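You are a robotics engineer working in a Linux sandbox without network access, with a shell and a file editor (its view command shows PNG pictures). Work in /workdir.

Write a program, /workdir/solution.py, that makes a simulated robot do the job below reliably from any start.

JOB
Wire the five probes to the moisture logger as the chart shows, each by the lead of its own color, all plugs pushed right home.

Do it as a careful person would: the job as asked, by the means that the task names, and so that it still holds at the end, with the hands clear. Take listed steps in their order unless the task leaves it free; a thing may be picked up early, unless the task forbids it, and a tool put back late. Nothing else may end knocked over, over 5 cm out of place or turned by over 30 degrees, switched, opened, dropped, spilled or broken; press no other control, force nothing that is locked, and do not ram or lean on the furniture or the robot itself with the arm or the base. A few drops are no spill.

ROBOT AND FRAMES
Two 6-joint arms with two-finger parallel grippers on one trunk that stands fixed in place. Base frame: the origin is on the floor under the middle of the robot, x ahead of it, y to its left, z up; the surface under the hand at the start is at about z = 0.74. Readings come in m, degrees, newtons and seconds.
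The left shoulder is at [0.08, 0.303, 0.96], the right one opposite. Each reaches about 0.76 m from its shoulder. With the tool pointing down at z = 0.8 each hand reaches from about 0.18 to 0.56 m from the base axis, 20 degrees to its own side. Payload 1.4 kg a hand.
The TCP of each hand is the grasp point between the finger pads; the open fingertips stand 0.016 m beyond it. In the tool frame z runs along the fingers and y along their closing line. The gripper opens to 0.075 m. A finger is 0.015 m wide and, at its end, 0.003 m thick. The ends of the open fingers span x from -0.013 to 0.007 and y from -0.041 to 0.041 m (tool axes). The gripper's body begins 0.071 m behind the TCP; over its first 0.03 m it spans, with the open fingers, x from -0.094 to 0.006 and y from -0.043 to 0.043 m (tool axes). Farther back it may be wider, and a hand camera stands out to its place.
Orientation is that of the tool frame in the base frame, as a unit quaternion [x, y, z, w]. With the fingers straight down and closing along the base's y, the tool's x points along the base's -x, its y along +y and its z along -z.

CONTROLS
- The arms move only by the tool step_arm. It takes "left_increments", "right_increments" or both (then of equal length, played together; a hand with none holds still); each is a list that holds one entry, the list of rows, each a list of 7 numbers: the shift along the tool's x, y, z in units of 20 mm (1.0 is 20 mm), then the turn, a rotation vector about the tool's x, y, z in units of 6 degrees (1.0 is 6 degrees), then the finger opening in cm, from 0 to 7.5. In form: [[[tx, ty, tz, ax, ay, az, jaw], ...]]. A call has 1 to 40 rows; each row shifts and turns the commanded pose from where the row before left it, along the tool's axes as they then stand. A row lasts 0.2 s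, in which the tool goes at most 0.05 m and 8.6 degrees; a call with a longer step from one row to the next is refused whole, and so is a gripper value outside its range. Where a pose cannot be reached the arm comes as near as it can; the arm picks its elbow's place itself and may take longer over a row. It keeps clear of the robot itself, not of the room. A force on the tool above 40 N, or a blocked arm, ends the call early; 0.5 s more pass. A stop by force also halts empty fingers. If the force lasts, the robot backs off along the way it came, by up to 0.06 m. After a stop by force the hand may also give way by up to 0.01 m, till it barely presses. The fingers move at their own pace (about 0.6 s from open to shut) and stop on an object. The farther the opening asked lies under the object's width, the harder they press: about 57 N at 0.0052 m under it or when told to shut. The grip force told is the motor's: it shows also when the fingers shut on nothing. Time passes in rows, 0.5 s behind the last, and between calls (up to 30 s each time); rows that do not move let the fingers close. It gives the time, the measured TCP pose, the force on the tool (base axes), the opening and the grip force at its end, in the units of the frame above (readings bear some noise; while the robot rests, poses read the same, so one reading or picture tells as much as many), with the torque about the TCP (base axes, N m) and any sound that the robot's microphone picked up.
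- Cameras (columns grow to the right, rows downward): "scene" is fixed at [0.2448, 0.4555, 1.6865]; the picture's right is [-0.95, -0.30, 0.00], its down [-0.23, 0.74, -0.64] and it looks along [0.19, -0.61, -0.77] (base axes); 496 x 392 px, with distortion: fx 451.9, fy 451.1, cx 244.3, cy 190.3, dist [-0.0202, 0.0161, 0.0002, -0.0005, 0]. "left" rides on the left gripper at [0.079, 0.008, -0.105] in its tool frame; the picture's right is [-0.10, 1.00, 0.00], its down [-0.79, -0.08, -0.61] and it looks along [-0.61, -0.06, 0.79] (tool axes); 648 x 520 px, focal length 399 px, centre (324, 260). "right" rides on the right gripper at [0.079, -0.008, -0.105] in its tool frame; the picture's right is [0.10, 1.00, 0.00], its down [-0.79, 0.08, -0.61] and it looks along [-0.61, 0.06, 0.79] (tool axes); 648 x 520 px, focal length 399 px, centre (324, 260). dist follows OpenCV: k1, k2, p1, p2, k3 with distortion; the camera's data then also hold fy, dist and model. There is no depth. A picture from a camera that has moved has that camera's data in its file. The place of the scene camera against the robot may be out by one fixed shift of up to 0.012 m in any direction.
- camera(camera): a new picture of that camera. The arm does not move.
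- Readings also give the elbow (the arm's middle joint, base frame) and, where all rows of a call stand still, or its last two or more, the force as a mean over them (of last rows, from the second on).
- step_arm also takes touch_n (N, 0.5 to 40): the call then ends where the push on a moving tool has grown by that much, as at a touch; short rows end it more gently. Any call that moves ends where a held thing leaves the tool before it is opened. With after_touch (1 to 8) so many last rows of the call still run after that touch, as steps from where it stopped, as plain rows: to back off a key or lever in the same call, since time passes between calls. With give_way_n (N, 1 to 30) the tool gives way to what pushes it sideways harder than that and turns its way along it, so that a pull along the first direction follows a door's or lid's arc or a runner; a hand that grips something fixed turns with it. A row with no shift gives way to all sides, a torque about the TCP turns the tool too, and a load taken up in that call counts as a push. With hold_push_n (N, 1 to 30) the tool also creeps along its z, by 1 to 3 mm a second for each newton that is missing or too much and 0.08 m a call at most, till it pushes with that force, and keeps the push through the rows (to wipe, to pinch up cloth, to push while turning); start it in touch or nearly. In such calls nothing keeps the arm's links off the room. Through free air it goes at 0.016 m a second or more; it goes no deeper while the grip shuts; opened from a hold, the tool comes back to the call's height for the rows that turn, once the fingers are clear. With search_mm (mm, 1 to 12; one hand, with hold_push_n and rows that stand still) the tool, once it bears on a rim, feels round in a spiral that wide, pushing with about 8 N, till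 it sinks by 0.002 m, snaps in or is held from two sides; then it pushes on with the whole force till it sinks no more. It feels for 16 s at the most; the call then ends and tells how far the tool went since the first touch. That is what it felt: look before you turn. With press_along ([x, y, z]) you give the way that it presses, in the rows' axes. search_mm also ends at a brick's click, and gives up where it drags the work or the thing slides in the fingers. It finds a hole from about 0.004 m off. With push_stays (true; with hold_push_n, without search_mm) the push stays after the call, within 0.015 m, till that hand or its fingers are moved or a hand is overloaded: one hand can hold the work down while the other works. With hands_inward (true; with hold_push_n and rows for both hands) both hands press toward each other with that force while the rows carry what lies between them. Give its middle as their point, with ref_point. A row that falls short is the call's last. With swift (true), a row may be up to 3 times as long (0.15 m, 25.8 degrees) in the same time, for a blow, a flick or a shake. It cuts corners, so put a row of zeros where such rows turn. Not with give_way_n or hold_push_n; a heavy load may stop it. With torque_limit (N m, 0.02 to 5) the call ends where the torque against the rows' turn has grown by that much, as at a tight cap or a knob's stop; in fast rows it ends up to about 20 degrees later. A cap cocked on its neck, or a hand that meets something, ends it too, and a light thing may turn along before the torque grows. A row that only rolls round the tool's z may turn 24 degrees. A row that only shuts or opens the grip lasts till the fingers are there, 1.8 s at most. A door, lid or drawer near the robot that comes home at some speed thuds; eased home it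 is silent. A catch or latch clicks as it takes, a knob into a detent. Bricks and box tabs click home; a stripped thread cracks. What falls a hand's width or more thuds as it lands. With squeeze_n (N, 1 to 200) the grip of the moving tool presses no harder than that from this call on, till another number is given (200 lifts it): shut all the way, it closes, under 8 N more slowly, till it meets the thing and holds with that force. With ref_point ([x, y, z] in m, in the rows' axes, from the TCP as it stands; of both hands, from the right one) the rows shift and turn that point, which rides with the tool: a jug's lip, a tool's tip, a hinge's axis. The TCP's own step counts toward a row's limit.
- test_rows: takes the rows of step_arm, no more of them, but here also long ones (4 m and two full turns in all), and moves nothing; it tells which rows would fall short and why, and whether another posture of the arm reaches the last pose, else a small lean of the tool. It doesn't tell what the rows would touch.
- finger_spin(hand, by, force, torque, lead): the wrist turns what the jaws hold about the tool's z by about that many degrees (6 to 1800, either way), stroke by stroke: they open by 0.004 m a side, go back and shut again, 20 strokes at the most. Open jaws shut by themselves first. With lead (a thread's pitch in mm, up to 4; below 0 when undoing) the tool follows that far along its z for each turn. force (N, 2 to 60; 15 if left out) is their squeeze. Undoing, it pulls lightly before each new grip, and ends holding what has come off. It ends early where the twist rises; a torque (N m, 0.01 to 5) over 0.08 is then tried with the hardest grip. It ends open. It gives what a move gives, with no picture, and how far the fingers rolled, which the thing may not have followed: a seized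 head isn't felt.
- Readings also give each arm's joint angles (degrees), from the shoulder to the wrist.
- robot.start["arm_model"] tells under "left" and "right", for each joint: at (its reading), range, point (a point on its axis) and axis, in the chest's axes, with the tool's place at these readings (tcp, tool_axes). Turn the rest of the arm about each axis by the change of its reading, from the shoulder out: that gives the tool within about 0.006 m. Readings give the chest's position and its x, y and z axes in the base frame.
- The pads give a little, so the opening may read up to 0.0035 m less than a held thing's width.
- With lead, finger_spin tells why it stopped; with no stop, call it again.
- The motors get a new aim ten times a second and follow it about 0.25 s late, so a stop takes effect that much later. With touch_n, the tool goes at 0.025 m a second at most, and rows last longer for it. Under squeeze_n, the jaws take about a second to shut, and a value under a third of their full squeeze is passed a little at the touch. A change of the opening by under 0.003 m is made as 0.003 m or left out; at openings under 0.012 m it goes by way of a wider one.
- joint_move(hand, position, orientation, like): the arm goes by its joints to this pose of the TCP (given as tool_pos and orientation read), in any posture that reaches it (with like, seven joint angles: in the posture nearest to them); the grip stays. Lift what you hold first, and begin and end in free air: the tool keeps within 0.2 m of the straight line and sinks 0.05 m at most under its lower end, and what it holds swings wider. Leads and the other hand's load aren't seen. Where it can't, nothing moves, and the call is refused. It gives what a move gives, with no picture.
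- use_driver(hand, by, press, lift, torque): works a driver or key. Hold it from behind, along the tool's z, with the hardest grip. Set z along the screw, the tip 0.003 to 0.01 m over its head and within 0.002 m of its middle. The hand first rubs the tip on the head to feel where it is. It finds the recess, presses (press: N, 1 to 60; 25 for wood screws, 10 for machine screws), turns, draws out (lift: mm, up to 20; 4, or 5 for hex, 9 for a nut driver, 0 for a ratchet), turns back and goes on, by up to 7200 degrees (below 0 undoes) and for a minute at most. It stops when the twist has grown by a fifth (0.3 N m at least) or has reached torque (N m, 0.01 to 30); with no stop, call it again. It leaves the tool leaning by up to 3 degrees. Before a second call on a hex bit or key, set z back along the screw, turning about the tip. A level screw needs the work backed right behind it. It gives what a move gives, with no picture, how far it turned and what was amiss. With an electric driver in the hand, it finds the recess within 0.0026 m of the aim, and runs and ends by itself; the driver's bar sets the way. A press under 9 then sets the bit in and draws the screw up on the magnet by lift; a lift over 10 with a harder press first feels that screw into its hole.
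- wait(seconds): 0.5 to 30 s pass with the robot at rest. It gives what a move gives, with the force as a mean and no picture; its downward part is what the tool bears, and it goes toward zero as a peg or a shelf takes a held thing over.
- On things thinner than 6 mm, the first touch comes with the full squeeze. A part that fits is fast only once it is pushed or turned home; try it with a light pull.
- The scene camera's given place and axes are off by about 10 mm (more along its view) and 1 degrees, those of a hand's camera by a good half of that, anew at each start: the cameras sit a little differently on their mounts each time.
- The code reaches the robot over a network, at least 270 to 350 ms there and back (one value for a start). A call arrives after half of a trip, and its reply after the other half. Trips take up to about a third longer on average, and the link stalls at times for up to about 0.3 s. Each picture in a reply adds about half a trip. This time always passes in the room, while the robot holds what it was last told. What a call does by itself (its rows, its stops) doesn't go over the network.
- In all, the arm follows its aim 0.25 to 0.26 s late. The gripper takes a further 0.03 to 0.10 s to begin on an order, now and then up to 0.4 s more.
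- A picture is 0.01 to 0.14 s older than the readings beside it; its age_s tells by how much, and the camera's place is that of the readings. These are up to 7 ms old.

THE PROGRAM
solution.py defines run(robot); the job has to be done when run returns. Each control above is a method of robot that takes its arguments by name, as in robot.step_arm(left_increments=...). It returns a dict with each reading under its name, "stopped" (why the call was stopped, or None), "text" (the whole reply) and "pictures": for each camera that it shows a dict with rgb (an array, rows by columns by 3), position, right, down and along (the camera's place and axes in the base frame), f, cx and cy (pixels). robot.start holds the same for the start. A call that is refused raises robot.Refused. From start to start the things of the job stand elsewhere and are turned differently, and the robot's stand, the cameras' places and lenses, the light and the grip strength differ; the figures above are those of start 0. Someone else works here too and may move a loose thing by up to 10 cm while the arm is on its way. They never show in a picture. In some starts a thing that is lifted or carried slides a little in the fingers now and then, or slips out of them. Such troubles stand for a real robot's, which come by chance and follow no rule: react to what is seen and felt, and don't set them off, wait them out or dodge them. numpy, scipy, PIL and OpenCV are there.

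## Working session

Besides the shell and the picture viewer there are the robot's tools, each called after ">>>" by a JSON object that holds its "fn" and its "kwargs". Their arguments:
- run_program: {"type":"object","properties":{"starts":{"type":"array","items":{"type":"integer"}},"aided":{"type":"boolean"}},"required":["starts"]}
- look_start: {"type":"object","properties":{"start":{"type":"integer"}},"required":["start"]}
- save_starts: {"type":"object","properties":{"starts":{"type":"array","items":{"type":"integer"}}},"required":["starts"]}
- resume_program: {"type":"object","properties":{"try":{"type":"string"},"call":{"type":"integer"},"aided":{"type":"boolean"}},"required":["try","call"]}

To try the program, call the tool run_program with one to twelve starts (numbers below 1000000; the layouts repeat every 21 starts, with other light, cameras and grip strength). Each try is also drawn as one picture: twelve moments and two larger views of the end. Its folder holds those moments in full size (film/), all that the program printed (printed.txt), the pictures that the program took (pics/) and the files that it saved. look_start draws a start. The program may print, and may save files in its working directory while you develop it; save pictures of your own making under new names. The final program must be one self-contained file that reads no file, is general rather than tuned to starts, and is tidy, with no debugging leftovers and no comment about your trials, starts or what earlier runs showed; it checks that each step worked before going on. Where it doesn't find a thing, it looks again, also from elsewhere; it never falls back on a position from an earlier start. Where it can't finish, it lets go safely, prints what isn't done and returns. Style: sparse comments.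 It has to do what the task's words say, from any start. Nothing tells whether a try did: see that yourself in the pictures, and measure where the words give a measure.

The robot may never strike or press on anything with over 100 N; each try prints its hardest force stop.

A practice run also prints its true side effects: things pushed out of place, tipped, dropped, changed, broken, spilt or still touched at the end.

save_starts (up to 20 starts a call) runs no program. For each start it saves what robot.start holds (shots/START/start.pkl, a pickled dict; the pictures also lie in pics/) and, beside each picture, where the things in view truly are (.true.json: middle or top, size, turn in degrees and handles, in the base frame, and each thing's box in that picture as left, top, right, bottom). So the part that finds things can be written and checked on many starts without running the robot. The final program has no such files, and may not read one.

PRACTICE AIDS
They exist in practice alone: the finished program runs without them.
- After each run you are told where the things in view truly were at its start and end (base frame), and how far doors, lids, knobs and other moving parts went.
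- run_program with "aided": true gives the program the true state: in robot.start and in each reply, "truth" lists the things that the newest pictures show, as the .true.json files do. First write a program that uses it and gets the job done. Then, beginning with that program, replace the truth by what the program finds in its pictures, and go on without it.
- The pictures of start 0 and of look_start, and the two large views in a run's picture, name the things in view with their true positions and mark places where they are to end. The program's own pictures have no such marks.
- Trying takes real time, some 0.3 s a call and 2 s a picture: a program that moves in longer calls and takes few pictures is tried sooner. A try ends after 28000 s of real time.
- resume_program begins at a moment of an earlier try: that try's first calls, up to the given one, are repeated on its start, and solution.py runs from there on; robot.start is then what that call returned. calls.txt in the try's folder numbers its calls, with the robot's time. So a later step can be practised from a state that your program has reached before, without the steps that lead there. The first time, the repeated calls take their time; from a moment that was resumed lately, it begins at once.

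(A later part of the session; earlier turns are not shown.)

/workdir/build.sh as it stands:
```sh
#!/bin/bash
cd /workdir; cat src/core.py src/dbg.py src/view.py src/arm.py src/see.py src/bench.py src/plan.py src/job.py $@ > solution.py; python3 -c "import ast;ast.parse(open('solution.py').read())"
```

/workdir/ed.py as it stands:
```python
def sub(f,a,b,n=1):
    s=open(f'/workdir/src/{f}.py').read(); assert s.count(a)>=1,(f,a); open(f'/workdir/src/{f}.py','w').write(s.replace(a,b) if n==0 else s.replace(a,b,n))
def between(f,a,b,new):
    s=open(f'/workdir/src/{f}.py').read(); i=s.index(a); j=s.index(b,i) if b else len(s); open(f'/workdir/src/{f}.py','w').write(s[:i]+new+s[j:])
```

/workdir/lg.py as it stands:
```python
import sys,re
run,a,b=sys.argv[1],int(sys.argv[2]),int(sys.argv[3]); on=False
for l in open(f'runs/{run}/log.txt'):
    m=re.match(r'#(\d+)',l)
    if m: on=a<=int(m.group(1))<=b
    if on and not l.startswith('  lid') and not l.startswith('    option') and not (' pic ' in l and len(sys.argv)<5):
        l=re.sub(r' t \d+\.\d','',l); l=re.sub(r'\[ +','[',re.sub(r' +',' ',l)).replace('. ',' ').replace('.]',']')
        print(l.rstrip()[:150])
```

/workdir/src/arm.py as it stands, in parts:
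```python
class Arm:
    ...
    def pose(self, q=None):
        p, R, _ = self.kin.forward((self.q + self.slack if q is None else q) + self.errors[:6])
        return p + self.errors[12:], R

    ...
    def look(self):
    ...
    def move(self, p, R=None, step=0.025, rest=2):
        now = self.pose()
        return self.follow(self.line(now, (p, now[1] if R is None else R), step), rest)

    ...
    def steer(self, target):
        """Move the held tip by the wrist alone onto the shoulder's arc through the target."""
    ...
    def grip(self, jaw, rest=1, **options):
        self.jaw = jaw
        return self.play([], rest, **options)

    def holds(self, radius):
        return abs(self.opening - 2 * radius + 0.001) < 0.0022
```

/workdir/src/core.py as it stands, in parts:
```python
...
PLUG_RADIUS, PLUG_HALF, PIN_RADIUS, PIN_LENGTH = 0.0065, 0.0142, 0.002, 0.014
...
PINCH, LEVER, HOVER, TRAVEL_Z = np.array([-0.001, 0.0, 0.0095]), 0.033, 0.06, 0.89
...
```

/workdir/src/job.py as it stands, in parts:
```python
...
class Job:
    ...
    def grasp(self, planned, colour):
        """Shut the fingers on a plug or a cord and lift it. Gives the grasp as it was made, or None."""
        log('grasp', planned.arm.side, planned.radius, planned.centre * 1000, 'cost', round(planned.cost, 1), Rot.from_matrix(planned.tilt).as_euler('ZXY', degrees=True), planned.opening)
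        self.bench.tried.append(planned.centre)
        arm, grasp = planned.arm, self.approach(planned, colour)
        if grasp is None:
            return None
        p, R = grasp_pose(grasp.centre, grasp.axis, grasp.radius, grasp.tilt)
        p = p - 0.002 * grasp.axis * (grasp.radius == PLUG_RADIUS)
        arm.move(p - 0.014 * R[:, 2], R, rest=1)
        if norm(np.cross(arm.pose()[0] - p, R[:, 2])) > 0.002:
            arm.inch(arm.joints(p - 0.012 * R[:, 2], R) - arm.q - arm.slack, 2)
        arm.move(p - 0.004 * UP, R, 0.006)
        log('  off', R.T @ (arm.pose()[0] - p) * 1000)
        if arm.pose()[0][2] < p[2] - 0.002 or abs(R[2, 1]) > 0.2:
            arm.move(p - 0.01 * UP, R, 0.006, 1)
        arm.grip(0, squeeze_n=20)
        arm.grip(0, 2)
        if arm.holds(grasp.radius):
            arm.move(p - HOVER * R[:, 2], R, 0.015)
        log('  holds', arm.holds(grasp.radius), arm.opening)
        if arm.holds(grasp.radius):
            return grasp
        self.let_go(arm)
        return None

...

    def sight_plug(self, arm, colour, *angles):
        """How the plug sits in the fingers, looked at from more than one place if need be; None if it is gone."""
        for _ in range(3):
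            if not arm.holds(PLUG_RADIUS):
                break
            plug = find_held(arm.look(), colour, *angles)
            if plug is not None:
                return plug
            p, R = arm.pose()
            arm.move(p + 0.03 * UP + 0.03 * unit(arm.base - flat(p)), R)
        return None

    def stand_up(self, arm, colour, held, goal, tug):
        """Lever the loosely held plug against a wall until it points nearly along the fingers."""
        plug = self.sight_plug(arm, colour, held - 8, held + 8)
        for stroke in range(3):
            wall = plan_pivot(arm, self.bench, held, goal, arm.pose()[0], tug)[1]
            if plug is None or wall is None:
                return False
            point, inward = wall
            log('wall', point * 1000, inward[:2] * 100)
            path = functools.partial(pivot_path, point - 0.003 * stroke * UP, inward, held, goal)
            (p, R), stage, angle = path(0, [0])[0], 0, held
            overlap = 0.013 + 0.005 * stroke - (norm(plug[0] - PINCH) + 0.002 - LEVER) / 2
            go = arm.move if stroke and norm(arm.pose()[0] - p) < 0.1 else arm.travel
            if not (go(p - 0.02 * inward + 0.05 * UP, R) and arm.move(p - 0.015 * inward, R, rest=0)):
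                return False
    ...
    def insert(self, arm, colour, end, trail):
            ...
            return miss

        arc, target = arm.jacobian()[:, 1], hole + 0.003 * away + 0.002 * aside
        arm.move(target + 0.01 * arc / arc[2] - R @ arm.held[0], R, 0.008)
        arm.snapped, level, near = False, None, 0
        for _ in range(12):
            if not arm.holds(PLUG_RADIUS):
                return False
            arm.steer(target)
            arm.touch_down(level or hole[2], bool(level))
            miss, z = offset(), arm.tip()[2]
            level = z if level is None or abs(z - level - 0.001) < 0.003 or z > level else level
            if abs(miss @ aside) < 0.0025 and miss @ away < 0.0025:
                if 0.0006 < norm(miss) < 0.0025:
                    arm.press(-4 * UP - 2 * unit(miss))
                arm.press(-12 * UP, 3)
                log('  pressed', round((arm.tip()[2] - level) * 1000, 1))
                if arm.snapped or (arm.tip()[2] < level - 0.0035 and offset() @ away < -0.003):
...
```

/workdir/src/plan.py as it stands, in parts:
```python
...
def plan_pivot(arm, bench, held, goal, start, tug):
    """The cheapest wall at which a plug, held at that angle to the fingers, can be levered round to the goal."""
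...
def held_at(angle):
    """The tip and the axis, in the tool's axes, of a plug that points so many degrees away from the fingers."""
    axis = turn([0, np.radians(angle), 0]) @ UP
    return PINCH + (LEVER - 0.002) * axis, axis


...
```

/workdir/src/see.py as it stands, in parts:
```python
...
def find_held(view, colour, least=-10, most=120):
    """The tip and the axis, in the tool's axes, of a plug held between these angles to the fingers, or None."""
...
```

View /workdir/start0/pics/000_scene.png

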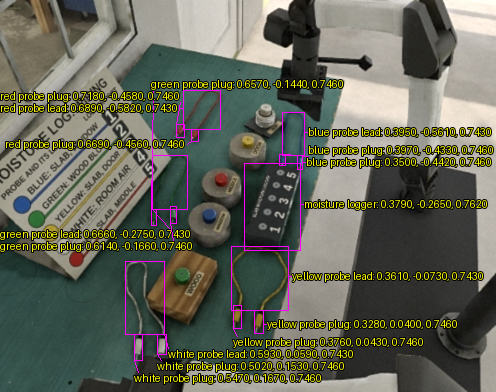

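```bash
cd /workdir && cp -r src old/src_020 && python3 - <<'E'
from ed import *
sub('job','''        arm.grip(0, 2)
        if arm.holds(grasp.radius):
            arm.move(p - HOVER''','''        arm.grip(0, 2, squeeze_n=200 if grasp.radius == PLUG_RADIUS else 20)
        if arm.holds(grasp.radius):
            arm.move(p - HOVER''')
sub('job','''        plug = self.sight_plug(arm, colour, held - 8, held + 8)
        for stroke in range(3):
            wall = plan_pivot(arm, self.bench, held, goal, arm.pose()[0], tug)[1]
            if plug is None or wall is None:
                return False''','''        plug = find_held(arm.look(), colour, held - 8, held + 8) or held_at(held)
        for stroke in range(3):
            wall = plan_pivot(arm, self.bench, held, goal, arm.pose()[0], tug)[1]
            if wall is None or not arm.holds(PLUG_RADIUS):
                return False''')
sub('job','''            arm.steer(target)
            arm.touch_down''','''            if level:
                arm.steer(target)
            arm.touch_down''')
sub('job','def sight_plug(self, arm, colour, *angles):','def sight_plug(self, arm, colour):')
sub('job','plug = find_held(arm.look(), colour, *angles)','plug = find_held(arm.look(), colour)')
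E
echo "{'limit':2200}" > param; ./build.sh; python3 lg.py 020_start1 72 99 | head -60; python3 lg.py 020_start1 125 149
```

```text
#72 left p [367.7 -27.1 802.5] lag [0.2 -2.1 -0.3 0.5 -0.6 0.6] F [-1.8 1.3 -2.1] open 24.1 0.1 elbow 68.6 68.4
CHECKPOINT 72
#73 left p [337.9 -2 914.7] lag [0.2 -2 1.4 -0.9 0.3 -0.6] F [7.6 -8.2 3.2] open 75.0 0.1 elbow 58.6 58.4
#75 left p [347.2 232.6 917.9] lag [-0.3 -1.3 0.9 -0.5 -0.6 0.6] F [6.9 -2.6 1.2] open 75.0 0.1 elbow 100.9 100.7
located yellow [359.3 -26.2 746.5][-85.6 -51.8] [403.8 229.5 746.5][-35.4 93.5] 2 views TRUE [370 -27 752]64 [419 226 747]90
plan yellow port 13.0
grasp right 0.0065 [359.3 -26.2 746.5] cost 0.8 [-0 0 0] 0.031
#77 left p [210.5 559.3 1052.1] lag [-0.4 -0.9 -0.8 0.5 -0.3 0.5] F [0.5 -1.9 -4.6] open 75.0 0.2 elbow 94.8 94.8
#79 right p [354.4 -22.8 816.7] lag [-0.2 1.4 0.2 -0.5 0.4 0.6] F [1 0.4 2.6] open 31.1 0.2 elbow 77.4 77.3
 seen 80 (array([3.9, 7.4, 0 ]), array([-75.6, -65.5]))
#81 right p [365.3 -17.3 782.6] lag [0.2 1.2 -0.7 -0.8 0.5 -0.7] F [-6.6 -7.7 0.9] open 31.1 0.1 elbow 75.5 75.5
 seen 82 (array([0.2, 2.6, 0 ]), array([-72.3, -69.1]))
#83 right p [365.7 -14.6 771.4] lag [0.4 1 -0.7 -1.1 -0.4 -0.7] F [-6.2 -6.5 1.5] open 31.1 0.1 elbow 74.4 74.4
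#84 right p [365.3 -14.6 754.4] lag [0.3 1.7 0.3 -0.4 0.8 -0.5] F [1.7 -0.3 4.6] open 31.1 0.1 elbow 75.9 76.0
 off [-0.5 -0.3 1.6]
#85 right p [365.1 -14.1 754.3] lag [0.2 1.6 0.4 -0.4 0.8 -0.5] F [1 0 4.1] open 12.0 19.2 elbow 75.9 75.9
#86 right p [365.1 -14.1 754.3] lag [0.2 1.6 0.4 -0.5 0.7 -0.6] F [0.3 0.5 5.2] open 12.0 18.8 elbow 75.9 75.8
#87 right p [364.5 -16.4 813 ] lag [0.2 -1.5 -1.2 0.6 0.4 -0.4] F [-1.4 -1.8 -4 ] open 12.0 18.6 elbow 71.7 71.5
 holds True 0.012
 held 88 yellow alpha 82.0 [3.3 -0.1] score 5.0 TRUE 66/112
#89 right p [342.5 -37.9 840.7] lag [0.4 -1.8 1.2 0.1 0.5 -0.3] F [6.4 5.3 -0.8] open 12.0 18.6 elbow 80.4 80.3
 held 90 yellow alpha 82.3 [3.4 -0.1] score 4.8 TRUE 66/112
#91 right p [319.2 -58.6 869.9] lag [0.2 -0.9 0.3 0.9 0.4 -0.2] F [5.1 2.7 -1 ] open 12.0 18.7 elbow 87.9 88.0
 held 92 yellow alpha 82.0 [3 -0.4] score 5.2 TRUE 66/112
#93 right p [297.4 -79.3 900 ] lag [0.2 -0.8 0.5 0.9 0.3 -0.3] F [5.4 3.2 0.5] open 12.0 18.6 elbow 93.6 93.6
FAILED yellow port
#94 right p [298.1 -78.8 927.8] lag [0.2 -1.5 -1 0.8 0.4 -0.2] F [0.5 -0.3 -3.6] open 12.0 18.5 elbow 88.4 88.4
put down 10.2 (array([394.7, -6.3, 746.5]), array([0.6, -100 ]))
#95 right p [393.9 27.2 817.8] lag [-0.1 1.7 -0.3 -0.3 -0.4 -0.5] F [-2 -1 2.7] open 12.0 18.2 elbow 50.7 50.9
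#96 right p [388.2 -9.9 770.2] lag [-0.1 -2.7 1.8 -3.3 0.6 -0.8] F [7 7.9 -3.1] open 12.0 17.8 elbow 65.3 65.3
#97 right p [394.7 -0.3 760.1] lag [0 1.3 1 -1.1 0.5 -0.4] F [0.4 -0.9 2 ] open 12.0 18.5 elbow 67.2 67.0
#98 right p [395.1 -0.4 759.8] lag [0.1 1.3 0.9 -0.9 0.6 -0.4] F [-1.1 -0.4 2 ] open 23.9 0.0 elbow 67.2 67.2
#99 right p [396 -1.1 804.4] lag [0.2 -1.9 -0.8 0.8 0.5 -0.4] F [-1.3 -0.7 -3.8] open 23.9 0.1 elbow 63.5 63.3
CHECKPOINT 99
#125 right p [382 -82.3 812 ] lag [-0.6 1 -1 2.7 3.7 -0.5] F [-6.1 -0.2 0.5] open 12.6 9.1 elbow 102.4 102.4
 stage 1.0
 held 126 yellow alpha 29.0 [3.9 0 ] score 9.4 TRUE 8/22
#127 right p [382.1 -87.2 812.3] lag [-0.6 0.9 -1 2.4 2.9 -0.6] F [-6 -1.2 -0.5] open 12.6 8.5 elbow 102.3 102.2
 stage 1.09
 held 128 yellow alpha 19.5 [3.3 -0.1] score 9.1 TRUE 13/15
#129 right p [381.5 -69.7 812.8] lag [0.3 1.5 -1.7 0.8 0.3 1 ] F [-6.2 -4.9 0.6] open 12.4 8.0 elbow 99.5 99.4
#130 right p [381.4 -69.3 812.8] lag [0.2 1.4 -1.6 0.8 0.3 0.7] F [-6.6 -5.9 0.3] open 11.8 57.4 elbow 99.4 99.4
#131 right p [381.9 -47.6 860.3] lag [0.3 -1.4 -1.1 0.7 0.3 0.6] F [0.2 -0.8 -4.3] open 11.8 57.4 elbow 89.8 89.8
 held 132 yellow alpha 15.5 [2.8 -0.1] score 10.2 TRUE 13/15
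#133 right p [381.1 -209.2 844.8] lag [-0.2 1 0.2 -0.4 0.4 0.8] F [0.7 0.5 2.2] open 11.8 57.2 elbow 115.6 115.6
 hole 134 [-0.2 -0.7 0 ] seat 1.0 true [0.39, -0.21, 0.831] tilt 1 yaw -80.0
#135 right p [386.5 -205.3 833.7] lag [0.6 0.9 -1.2 -0.7 0.6 0.6] F [-6.7 -2.2 1 ] open 11.8 57.2 elbow 114.7 114.8
 steer [-2.1 -6.1]
#136 right p [389.3 -203.9 834.5] lag [-0 0 -0.1 -0.4 -1.1 -0.1] F [2.4 0.5 0.3] open 11.8 57.1 elbow 114.7 114.6
 steer [4.6 -4 ]
#137 right p [387.3 -203.1 834.3] lag [0 0 -0.3 0.7 -0.9 0 ] F [-1.2 0.2 -1.7] open 11.8 57.3 elbow 114.7 114.7
 steer [0.7 0.3]
#138 right p [383.7 -204.6 824.4] lag [-0 1.3 -0.2 0 -0.2 0 ] F [-0.9 -0.8 2.1] open 11.8 56.7 elbow 114.8 114.7
#139 right p [383.6 -206.1 821.9] lag [0.1 1.6 -0.3 0.3 -0.3 -0 ] F [-3.9 -2.1 3.5] open 11.8 57.0 elbow 114.8 114.9
#140 right p [383.8 -206.9 820.9] lag [0.1 2 -0 -0.1 -0 0.1] F [-6.9 -0.4 5.2] open 11.8 57.1 elbow 114.7 114.7
 offset 141 [-3.8 0.2] score 0.91 shift [-0.2 0.3] tip [-0.5 0.4 -4.5] true [0.392, -0.209, 0.807] tilt 1 yaw -81.0
#142 right p [383 -207.9 815.8] lag [0.1 3 2.6 1.9 1.1 -0.3] F [0.9 1.9 12.9] open 11.8 56.7 elbow 114.9 114.8
 pressed -5.1
 offset 143 [-7.5 0.2] score 0.9 shift [-1.4 -1.3] tip [-1.7 -0.8 -9.5] true [0.392, -0.209, 0.803] tilt 1 yaw -81.0
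#144 right p [382.9 -208.2 814.3] lag [-0 4.7 2.9 2.1 1.3 -0.5] F [1 1.8 18.1] open 11.8 57.0 elbow 115.1 115.1
 push 16 0 0 False
#145 right p [382.1 -208.3 812.9] lag [-0 5.4 3.4 2.2 1.5 -0.6] F [0.3 0.2 20.4] open 11.8 57.3 elbow 115.4 115.4
 push 19 0 0 False
#146 right p [379.6 -208.7 807.3] lag [-0.1 5.5 3.5 2.9 1.5 -0.6] F [0.5 1.2 23 ] open 11.8 57.1 elbow 116.1 116.1 ['heard: snap']
 push 22 0 0 True
#147 right p [383.4 -206.1 810.9] lag [-0.1 0.4 0.3 0.3 0.3 -0.1] F [0.6 1.4 3 ] open 11.8 57.1 elbow 115.7 115.8
 pushed True
SEATED yellow port
#148 right p [383.4 -206.3 810.8] lag [-0 0.4 0.3 0.3 0.3 -0.1] F [0.6 0 0.7] open 23.7 0.1 elbow 115.7 115.8
#149 right p [385.9 -205.7 860.4] lag [-0 -1.1 -1.1 1.3 0.4 -0.1] F [0.8 -0.4 -4.3] open 23.7 0.1 elbow 110.5 110.5
CHECKPOINT 149
```

>>> {"fn": "run_program", "kwargs": {"starts": [0,1,2,3,4,5,6,7,8,9], "aided": true}}

```text
start 0: the program ran to its end; ended at 1614 s after 796 calls; force stops 1, the hardest at 40 N; side effects: none; picture: runs/021_start0/film.png
truly, at the start (base frame, m): blue probe lead middle [0.395, -0.561, 0.743]; blue probe plug middle [0.35, -0.442, 0.746], turned 19.0 degrees; blue probe plug middle [0.397, -0.433, 0.746], turned 34.0 degrees; green probe lead middle [0.666, -0.275, 0.743]; green probe plug middle [0.614, -0.166, 0.746], turned -161.0 degrees; green probe plug middle [0.657, -0.144, 0.746], turned -159.0 degrees; yellow probe lead middle [0.361, -0.073, 0.743]; yellow probe plug middle [0.328, 0.04, 0.746], turned 141.0 degrees; yellow probe plug middle [0.376, 0.043, 0.746], turned 10.0 degrees; white probe lead middle [0.593, 0.059, 0.743]; white probe plug middle [0.502, 0.153, 0.746], turned -171.0 degrees; white probe plug middle [0.547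, 0.167, 0.746], turned -171.0 degrees; red probe lead middle [0.689, -0.582, 0.743]; red probe plug middle [0.669, -0.456, 0.746], turned 37.0 degrees; red probe plug middle [0.718, -0.458, 0.746], turned 168.0 degrees; moisture logger middle [0.379, -0.265, 0.762], turned -89.0 degrees
truly, at the end (base frame, m): blue probe lead middle [0.447, -0.248, 0.777]; blue probe plug middle [0.378, -0.177, 0.797], turned -47.0 degrees; blue probe plug middle [0.443, -0.405, 0.748], turned 0.0 degrees; green probe lead middle [0.46, -0.093, 0.81]; green probe plug middle [0.379, -0.222, 0.797], turned -44.0 degrees; green probe plug middle [0.508, 0.014, 0.822], turned -61.0 degrees; yellow probe lead middle [0.475, -0.361, 0.798]; yellow probe plug middle [0.381, -0.267, 0.798], turned 40.0 degrees; yellow probe plug middle [0.496, -0.423, 0.822], turned -113.0 degrees; white probe lead middle [0.483, -0.425, 0.856]; white probe plug middle [0.486, -0.569, 0.822], turned -96.0 degrees; white probe plug middle [0.382, -0.312, 0.797], turned 103.0 degrees; red probe lead middle [0.505, -0.355, 0.829]; red probe plug middle [0.519, -0.272, 0.822], turned 102.0 degrees; red probe plug middle [0.384, -0.357, 0.797], turned 169.0 degrees; air probe stand middle [0.486, -0.569, 0.775], turned -109.0 degrees
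Not finished: the blue lead is not plugged in

start 1: the program ran to its end; ended at 1861 s after 833 calls; force stops 1, the hardest at 40 N; side effects: none; picture: runs/021_start1/film.png
truly, at the start (base frame, m): blue probe lead middle [0.373, -0.512, 0.743]; blue probe plug middle [0.366, -0.385, 0.746], turned -1.0 degrees; blue probe plug middle [0.413, -0.391, 0.746], turned 23.0 degrees; green probe lead middle [0.648, -0.265, 0.743]; green probe plug middle [0.593, -0.154, 0.746], turned -165.0 degrees; green probe plug middle [0.637, -0.135, 0.746], turned -162.0 degrees; yellow probe lead middle [0.382, 0.097, 0.743]; yellow probe plug middle [0.35, 0.221, 0.746], turned 36.0 degrees; yellow probe plug middle [0.398, 0.224, 0.746], turned 15.0 degrees; white probe lead middle [0.568, 0.168, 0.743]; white probe plug middle [0.472, 0.243, 0.746], turned 166.0 degrees; white probe plug middle [0.52, 0.24, 0.746], turned 161.0 degrees; red probe lead middle [0.616, -0.634, 0.743]; red probe plug middle [0.594, -0.509, 0.746], turned -170.0 degrees; air probe stand middle [0.467, -0.498, 0.775], turned -86.0 degrees; door slab core middle [0.506, -0.348, 0.775], turned -78.0 degrees
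truly, at the end (base frame, m): blue probe lead middle [0.352, -0.206, 0.791]; green probe lead middle [0.44, -0.098, 0.775]; green probe plug middle [0.563, -0.168, 0.747], turned 75.0 degrees; white probe lead middle [0.413, -0.135, 0.811]; white probe plug middle [0.476, -0.015, 0.75], turned -135.0 degrees; red probe lead middle [0.47, -0.272, 0.826]; red probe plug middle [0.505, -0.21, 0.822], turned 129.0 degrees; air probe stand middle [0.468, -0.5, 0.775], turned -86.0 degrees
Not finished: the blue lead is not plugged in
Not finished: the green lead is not plugged in
Not finished: the white lead is not plugged in

start 2: the program ran to its end; ended at 2689 s after 1107 calls; force stops 0; side effects: none; picture: runs/021_start2/film.png
truly, at the start (base frame, m): blue probe lead middle [0.455, -0.617, 0.743]; blue probe plug middle [0.362, -0.528, 0.746], turned 42.0 degrees; blue probe plug middle [0.402, -0.5, 0.746], turned 47.0 degrees; green probe lead middle [0.632, -0.365, 0.743]; green probe plug middle [0.606, -0.252, 0.746], turned -170.0 degrees; green probe plug middle [0.652, -0.239, 0.746], turned -168.0 degrees; yellow probe lead middle [0.325, -0.08, 0.743]; yellow probe plug middle [0.367, 0.041, 0.746], turned -29.0 degrees; yellow probe plug middle [0.409, 0.017, 0.746], turned -29.0 degrees; white probe lead middle [0.585, -0.104, 0.743]; white probe plug middle [0.595, 0.024, 0.746], turned 152.0 degrees; white probe plug middle [0.641, 0.009, 0.746], turned 155.0 degrees; red probe lead middle [0.601, -0.585, 0.743]; red probe plug middle [0.629, -0.461, 0.746], turned 173.0 degrees; moisture logger middle [0.386, -0.266, 0.762], turned -91.0 degrees; long walnut block middle [0.352, 0.595, 0.749], turned -91.0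 degrees
truly, at the end (base frame, m): blue probe lead middle [0.475, -0.278, 0.81]; blue probe plug middle [0.393, -0.177, 0.797], turned -51.0 degrees; blue probe plug middle [0.413, -0.415, 0.75], turned -70.0 degrees; green probe lead middle [0.491, -0.091, 0.83]; green probe plug middle [0.519, 0.047, 0.822], turned -5.0 degrees; green probe plug middle [0.392, -0.221, 0.797], turned 5.0 degrees; yellow probe lead middle [0.5, -0.311, 0.822]; yellow probe plug middle [0.392, -0.267, 0.797], turned 34.0 degrees; yellow probe plug middle [0.5, -0.425, 0.822], turned -96.0 degrees; white probe lead middle [0.422, -0.439, 0.799]; white probe plug middle [0.391, -0.312, 0.797], turned 116.0 degrees; white probe plug middle [0.428, -0.556, 0.747], turned 79.0 degrees; red probe lead middle [0.501, -0.324, 0.811]; red probe plug middle [0.552, -0.459, 0.749], turned 151.0 degrees; red probe plug middle [0.39, -0.357, 0.797], turned -19.0 degrees; long walnut block middle [0.352, 0.595, 0.749], turned -91.0 degrees
Not finished: the blue lead is not plugged in
Not finished: the red lead is not plugged in
Not finished: the white lead is not plugged in

start 3: the program ran to its end; ended at 2076 s after 922 calls; force stops 0; side effects: ml white lead a on the floor; ml white lead b on the floor; picture: runs/021_start3/film.png
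truly, at the start (base frame, m): blue probe lead middle [0.292, -0.562, 0.737]; blue probe plug middle [0.341, -0.443, 0.746], turned -35.0 degrees; blue probe plug middle [0.38, -0.471, 0.746], turned -35.0 degrees; green probe lead middle [0.662, -0.324, 0.743]; green probe plug middle [0.585, -0.222, 0.746], turned -171.0 degrees; green probe plug middle [0.628, -0.2, 0.746], turned -162.0 degrees; yellow probe lead middle [0.415, 0.11, 0.743]; yellow probe plug middle [0.435, 0.215, 0.746], turned 148.0 degrees; yellow probe plug middle [0.483, 0.219, 0.746], turned 9.0 degrees; white probe lead middle [0.697, -0.001, 0.743]; white probe plug middle [0.625, 0.1, 0.746], turned -156.0 degrees; white probe plug middle [0.666, 0.126, 0.746], turned -154.0 degrees; red probe lead middle [0.618, -0.549, 0.743]; red probe plug middle [0.645, -0.425, 0.746], turned 14.0 degrees; red probe plug middle [0.689, -0.444, 0.746], turned 146.0 degrees; moisture logger middle [0.378, -0.22, 0.762], turned -89.0 degrees
truly, at the end (base frame, m): blue probe lead middle [0.507, -0.092, 0.83]; blue probe plug middle [0.502, -0.06, 0.822], turned -17.0 degrees; blue probe plug middle [0.384, -0.125, 0.797], turned -35.0 degrees; green probe lead middle [0.479, -0.03, 0.835]; green probe plug middle [0.384, -0.17, 0.797], turned -16.0 degrees; green probe plug middle [0.507, 0.095, 0.822], turned 27.0 degrees; yellow probe lead middle [0.497, -0.312, 0.842]; yellow probe plug middle [0.503, -0.372, 0.822], turned 3.0 degrees; yellow probe plug middle [0.384, -0.215, 0.797], turned 23.0 degrees; red probe lead middle [0.489, -0.234, 0.839]; red probe plug middle [0.385, -0.305, 0.797], turned 123.0 degrees; red probe plug middle [0.491, -0.208, 0.822], turned -105.0 degrees;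 long walnut block middle [0.352, 0.645, 0.749], turned -91.0 degrees; long walnut block middle [0.424, 0.645, 0.749], turned -89.0 degrees; air probe stand middle [0.481, -0.54, 0.775], turned -124.0 degrees; short walnut block middle [0.352, 0.785, 0.749], turned -89.0 degrees
Not finished: the white lead is not plugged in

start 4: the program ran to its end; ended at 1939 s after 887 calls; force stops 0; side effects: ml white lead a on the floor; ml white lead b on the floor; picture: runs/021_start4/film.png
truly, at the start (base frame, m): blue probe lead middle [0.347, -0.551, 0.743]; blue probe plug middle [0.346, -0.423, 0.746], turned -4.0 degrees; blue probe plug middle [0.393, -0.432, 0.746], turned 21.0 degrees; green probe lead middle [0.642, -0.258, 0.743]; green probe plug middle [0.601, -0.137, 0.746], turned 170.0 degrees; green probe plug middle [0.648, -0.13, 0.746], turned 180.0 degrees; yellow probe lead middle [0.396, 0.098, 0.743]; yellow probe plug middle [0.361, 0.221, 0.746], turned 37.0 degrees; yellow probe plug middle [0.409, 0.225, 0.746], turned 17.0 degrees; white probe lead middle [0.655, 0.017, 0.743]; white probe plug middle [0.6, 0.119, 0.746], turned -153.0 degrees; white probe plug middle [0.639, 0.147, 0.746], turned -156.0 degrees; red probe lead middle [0.592, -0.564, 0.743]; red probe plug middle [0.597, -0.436, 0.746], turned 25.0 degrees; red probe plug middle [0.644, -0.447, 0.746], turned 156.0 degrees; moisture logger middle [0.375, -0.22, 0.762], turned -90.0 degrees
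truly, at the end (base frame, m): blue probe lead middle [0.484, -0.074, 0.805]; blue probe plug middle [0.509, -0.09, 0.822], turned 35.0 degrees; blue probe plug middle [0.382, -0.131, 0.797], turned -44.0 degrees; green probe lead middle [0.431, -0.029, 0.838]; green probe plug middle [0.512, 0.066, 0.822], turned -150.0 degrees; green probe plug middle [0.381, -0.176, 0.797], turned -16.0 degrees; yellow probe lead middle [0.497, -0.257, 0.831]; yellow probe plug middle [0.38, -0.221, 0.797], turned 64.0 degrees; yellow probe plug middle [0.51, -0.358, 0.823], turned -82.0 degrees; red probe lead middle [0.494, -0.298, 0.839]; red probe plug middle [0.378, -0.311, 0.797], turned -49.0 degrees; red probe plug middle [0.509, -0.235, 0.822], turned -179.0 degrees; long walnut block middle [0.352, 0.645, 0.749], turned -91.0 degrees; long walnut block middle [0.424, 0.645, 0.749], turned -89.0 degrees; air probe stand middle [0.503, -0.513, 0.775], turned -97.0 degrees; short walnut block middle [0.424, 0.785, 0.749], turned -91.0 degrees
Not finished: the white lead is not plugged in

start 5: the program ran to its end; ended at 1816 s after 838 calls; force stops 0; side effects: none; picture: runs/021_start5/film.png
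truly, at the start (base frame, m): blue probe lead middle [0.448, -0.598, 0.743]; blue probe plug middle [0.386, -0.487, 0.746], turned 25.0 degrees; blue probe plug middle [0.431, -0.472, 0.746], turned 49.0 degrees; green probe lead middle [0.641, -0.21, 0.743]; green probe plug middle [0.653, -0.081, 0.746], turned 154.0 degrees; green probe plug middle [0.698, -0.099, 0.746], turned 152.0 degrees; yellow probe lead middle [0.436, 0.0, 0.743]; yellow probe plug middle [0.385, 0.117, 0.746], turned 45.0 degrees; yellow probe plug middle [0.431, 0.127, 0.746], turned 24.0 degrees; white probe lead middle [0.684, -0.037, 0.743]; white probe plug middle [0.722, 0.085, 0.746], turned 125.0 degrees; white probe plug middle [0.765, 0.062, 0.746], turned 138.0 degrees; red probe lead middle [0.66, -0.611, 0.743]; red probe plug middle [0.636, -0.486, 0.746], turned 39.0 degrees; red probe plug middle [0.684, -0.486, 0.746], turned 170.0 degrees; air probe stand middle [0.52, -0.485, 0.775], turned -92.0 degrees
truly, at the end (base frame, m): blue probe lead middle [0.484, -0.064, 0.822]; blue probe plug middle [0.441, -0.138, 0.797], turned -73.0 degrees; blue probe plug middle [0.567, -0.1, 0.822], turned 106.0 degrees; green probe lead middle [0.542, -0.208, 0.809]; green probe plug middle [0.651, -0.12, 0.75], turned -98.0 degrees; green probe plug middle [0.44, -0.183, 0.797], turned -61.0 degrees; yellow probe lead middle [0.537, -0.309, 0.815]; yellow probe plug middle [0.439, -0.228, 0.797], turned 49.0 degrees; yellow probe plug middle [0.567, -0.371, 0.822], turned -125.0 degrees; white probe lead middle [0.692, -0.04, 0.743]; white probe plug middle [0.741, 0.079, 0.746], turned 107.0 degrees; white probe plug middle [0.765, 0.062, 0.747], turned 143.0 degrees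; red probe lead middle [0.561, -0.312, 0.844]; red probe plug middle [0.436, -0.318, 0.797], turned 5.0 degrees; red probe plug middle [0.556, -0.244, 0.822], turned -37.0 degrees; long walnut block middle [0.474, 0.645, 0.749], turned -89.0 degrees
Not finished: the green lead is not plugged in
Not finished: the white lead is not plugged in

start 6: the program ran to its end; ended at 3061 s after 1235 calls; force stops 0; side effects: ml yellow lead a on the floor; ml yellow lead b on the floor; picture: runs/021_start6/film.png
truly, at the start (base frame, m): blue probe lead middle [0.375, -0.514, 0.743]; blue probe plug middle [0.39, -0.387, 0.746], turned -11.0 degrees; blue probe plug middle [0.435, -0.401, 0.746], turned 5.0 degrees; green probe lead middle [0.693, -0.216, 0.743]; green probe plug middle [0.629, -0.105, 0.746], turned -178.0 degrees; green probe plug middle [0.675, -0.089, 0.746], turned -169.0 degrees; yellow probe lead middle [0.335, 0.066, 0.735]; yellow probe plug middle [0.391, 0.181, 0.747], turned -40.0 degrees; yellow probe plug middle [0.428, 0.151, 0.746], turned -39.0 degrees; white probe lead middle [0.495, 0.156, 0.743]; white probe plug middle [0.55, 0.272, 0.746], turned 114.0 degrees; white probe plug middle [0.588, 0.243, 0.746], turned 129.0 degrees; red probe lead middle [0.669, -0.604, 0.743]; red probe plug middle [0.635, -0.481, 0.746], turned 43.0 degrees; red probe plug middle [0.683, -0.477, 0.746], turned 174.0 degrees; moisture logger middle [0.426, -0.216, 0.762], turned -89.0 degrees
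truly, at the end (base frame, m): blue probe lead middle [0.528, -0.158, 0.836]; blue probe plug middle [0.541, -0.082, 0.822], turned -23.0 degrees; blue probe plug middle [0.429, -0.124, 0.797], turned -70.0 degrees; green probe lead middle [0.369, -0.227, 0.716]; green probe plug middle [0.433, -0.168, 0.797], turned 55.0 degrees; yellow probe lead middle [0.331, 0.14, 0.003]; white probe lead middle [0.386, -0.159, 0.792]; white probe plug middle [0.442, -0.258, 0.797], turned -113.0 degrees; white probe plug middle [0.489, -0.111, 0.746], turned 58.0 degrees; red probe lead middle [0.562, -0.301, 0.821]; red probe plug middle [0.558, -0.219, 0.822], turned 110.0 degrees; red probe plug middle [0.446, -0.303, 0.797], turned 1.0 degrees; air probe stand middle [0.527, -0.502, 0.775], turned -107.0 degrees
Not finished: the yellow lead is not plugged in
Not finished: the green lead is not plugged in
Not finished: the white lead is not plugged in

start 7: the program ran to its end; ended at 3827 s after 1604 calls; force stops 1, the hardest at 40 N; side effects: none; picture: runs/021_start7/film.png
truly, at the start (base frame, m): blue probe lead middle [0.314, -0.591, 0.742]; blue probe plug middle [0.335, -0.465, 0.746], turned -21.0 degrees; blue probe plug middle [0.38, -0.482, 0.746], turned -21.0 degrees; green probe lead middle [0.679, -0.357, 0.743]; green probe plug middle [0.65, -0.232, 0.746], turned 165.0 degrees; green probe plug middle [0.698, -0.23, 0.746], turned 174.0 degrees; yellow probe lead middle [0.312, -0.033, 0.742]; yellow probe plug middle [0.321, 0.095, 0.746], turned -15.0 degrees; yellow probe plug middle [0.367, 0.082, 0.746], turned -15.0 degrees; white probe lead middle [0.572, 0.126, 0.743]; white probe plug middle [0.488, 0.19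, 0.746], turned 137.0 degrees; white probe plug middle [0.529, 0.164, 0.747], turned -156.0 degrees; red probe lead middle [0.595, -0.511, 0.743]; red probe plug middle [0.641, -0.392, 0.746], turned -6.0 degrees; red probe plug middle [0.682, -0.418, 0.746], turned 137.0 degrees; moisture logger middle [0.38, -0.231, 0.762], turned -88.0 degrees
truly, at the end (base frame, m): blue probe lead middle [0.294, -0.224, 0.674]; blue probe plug middle [0.278, -0.215, 0.453], turned 7.0 degrees; blue probe plug middle [0.344, -0.181, 0.797], turned -72.0 degrees; green probe lead middle [0.361, -0.13, 0.784]; green probe plug middle [0.36, -0.072, 0.747], turned -68.0 degrees; green probe plug middle [0.355, -0.224, 0.797], turned 72.0 degrees; yellow probe plug middle [0.366, -0.268, 0.797], turned 8.0 degrees; white probe lead middle [0.378, -0.321, 0.814]; white probe plug middle [0.319, -0.184, 0.797], turned -98.0 degrees; air probe stand middle [0.48, -0.546, 0.775], turned -101.0 degrees; moisture logger middle [0.361, -0.269, 0.762], turned -76.0 degrees
Not finished: the blue lead is not plugged in
Not finished: the green lead is not plugged in
Not finished: the red lead is not plugged in
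Not finished: the white lead is not plugged in

start 8: the program ran to its end; ended at 2007 s after 898 calls; force stops 1, the hardest at 40 N; side effects: none; picture: runs/021_start8/film.png
truly, at the start (base frame, m): blue probe lead middle [0.401, -0.534, 0.743]; blue probe plug middle [0.346, -0.421, 0.746], turned 22.0 degrees; blue probe plug middle [0.391, -0.405, 0.746], turned 30.0 degrees; green probe lead middle [0.674, -0.326, 0.743]; green probe plug middle [0.606, -0.218, 0.746], turned -177.0 degrees; green probe plug middle [0.651, -0.2, 0.746], turned -167.0 degrees; yellow probe lead middle [0.363, 0.028, 0.743]; yellow probe plug middle [0.359, 0.156, 0.746], turned 23.0 degrees; yellow probe plug middle [0.406, 0.149, 0.746], turned 2.0 degrees; white probe lead middle [0.67, 0.03, 0.743]; white probe plug middle [0.614, 0.136, 0.746], turned -158.0 degrees; white probe plug middle [0.655, 0.16, 0.746], turned -159.0 degrees; red probe lead middle [0.663, -0.571, 0.743]; red probe plug middle [0.61, -0.455, 0.746], turned 52.0 degrees; red probe plug middle [0.657, -0.443, 0.746], turned -177.0 degrees; moisture logger middle [0.378, -0.213, 0.762], turned -95.0 degrees
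truly, at the end (base frame, m): blue probe lead middle [0.348, -0.238, 0.792]; blue probe plug middle [0.391, -0.124, 0.797], turned -59.0 degrees; blue probe plug middle [0.439, -0.336, 0.755], turned 148.0 degrees; green probe lead middle [0.472, -0.024, 0.826]; green probe plug middle [0.387, -0.169, 0.797], turned 11.0 degrees; green probe plug middle [0.525, 0.095, 0.822], turned -23.0 degrees; yellow probe lead middle [0.485, -0.293, 0.805]; yellow probe plug middle [0.383, -0.214, 0.797], turned 49.0 degrees; yellow probe plug middle [0.501, -0.362, 0.822], turned -68.0 degrees; white probe lead middle [0.341, -0.371, 0.809]; white probe plug middle [0.379, -0.258, 0.797], turned 90.0 degrees; white probe plug middle [0.393, -0.485, 0.747], turned 81.0 degrees; red probe lead middle [0.505, -0.286, 0.853]; red probe plug middle [0.507, -0.228, 0.822], turned 111.0 degrees; red probe plug middle [0.375, -0.303, 0.797], turned -173.0 degrees; air probe stand middle [0.487, -0.523, 0.775], turned -116.0 degrees
Not finished: the blue lead is not plugged in
Not finished: the white lead is not plugged in

start 9: the program ran to its end; ended at 1894 s after 1002 calls; force stops 0; side effects: none; picture: runs/021_start9/film.png
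truly, at the start (base frame, m): blue probe lead middle [0.323, -0.563, 0.743]; blue probe plug middle [0.339, -0.436, 0.746], turned -13.0 degrees; blue probe plug middle [0.385, -0.451, 0.746], turned 1.0 degrees; green probe lead middle [0.634, -0.32, 0.743]; green probe plug middle [0.603, -0.196, 0.746], turned 166.0 degrees; green probe plug middle [0.651, -0.193, 0.746], turned 175.0 degrees; yellow probe lead middle [0.362, -0.051, 0.743]; yellow probe plug middle [0.322, 0.047, 0.746], turned 124.0 degrees; yellow probe plug middle [0.369, 0.057, 0.746], turned 19.0 degrees; white probe lead middle [0.718, -0.052, 0.743]; white probe plug middle [0.715, 0.075, 0.746], turned 151.0 degrees; white probe plug middle [0.762, 0.068, 0.746], turned 160.0 degrees; red probe lead middle [0.599, -0.558, 0.743]; red probe plug middle [0.582, -0.431, 0.746], turned 34.0 degrees; red probe plug middle [0.63, -0.434, 0.746], turned 166.0 degrees; moisture logger middle [0.378, -0.23, 0.762], turned -88.0 degrees
truly, at the end (base frame, m): blue probe lead middle [0.525, -0.151, 0.815]; blue probe plug middle [0.608, -0.231, 0.822], turned 164.0 degrees; blue probe plug middle [0.381, -0.142, 0.797], turned -66.0 degrees; green probe lead middle [0.388, -0.09, 0.812]; green probe plug middle [0.399, -0.017, 0.748], turned -66.0 degrees; green probe plug middle [0.382, -0.187, 0.797], turned -77.0 degrees; yellow probe lead middle [0.42, -0.35, 0.839]; yellow probe plug middle [0.5, -0.375, 0.822], turned 107.0 degrees; yellow probe plug middle [0.384, -0.232, 0.797], turned 63.0 degrees; white probe lead middle [0.718, -0.052, 0.743]; white probe plug middle [0.715, 0.075, 0.746], turned 151.0 degrees; white probe plug middle [0.762, 0.068, 0.746], turned 160.0 degrees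; red probe lead middle [0.375, -0.39, 0.778]; red probe plug middle [0.505, -0.437, 0.746], turned -119.0 degrees; red probe plug middle [0.387, -0.322, 0.797], turned -19.0 degrees; long walnut block middle [0.352, 0.645, 0.749], turned -91.0 degrees
Not finished: the green lead is not plugged in
Not finished: the red lead is not plugged in
Not finished: the white lead is not plugged in
```

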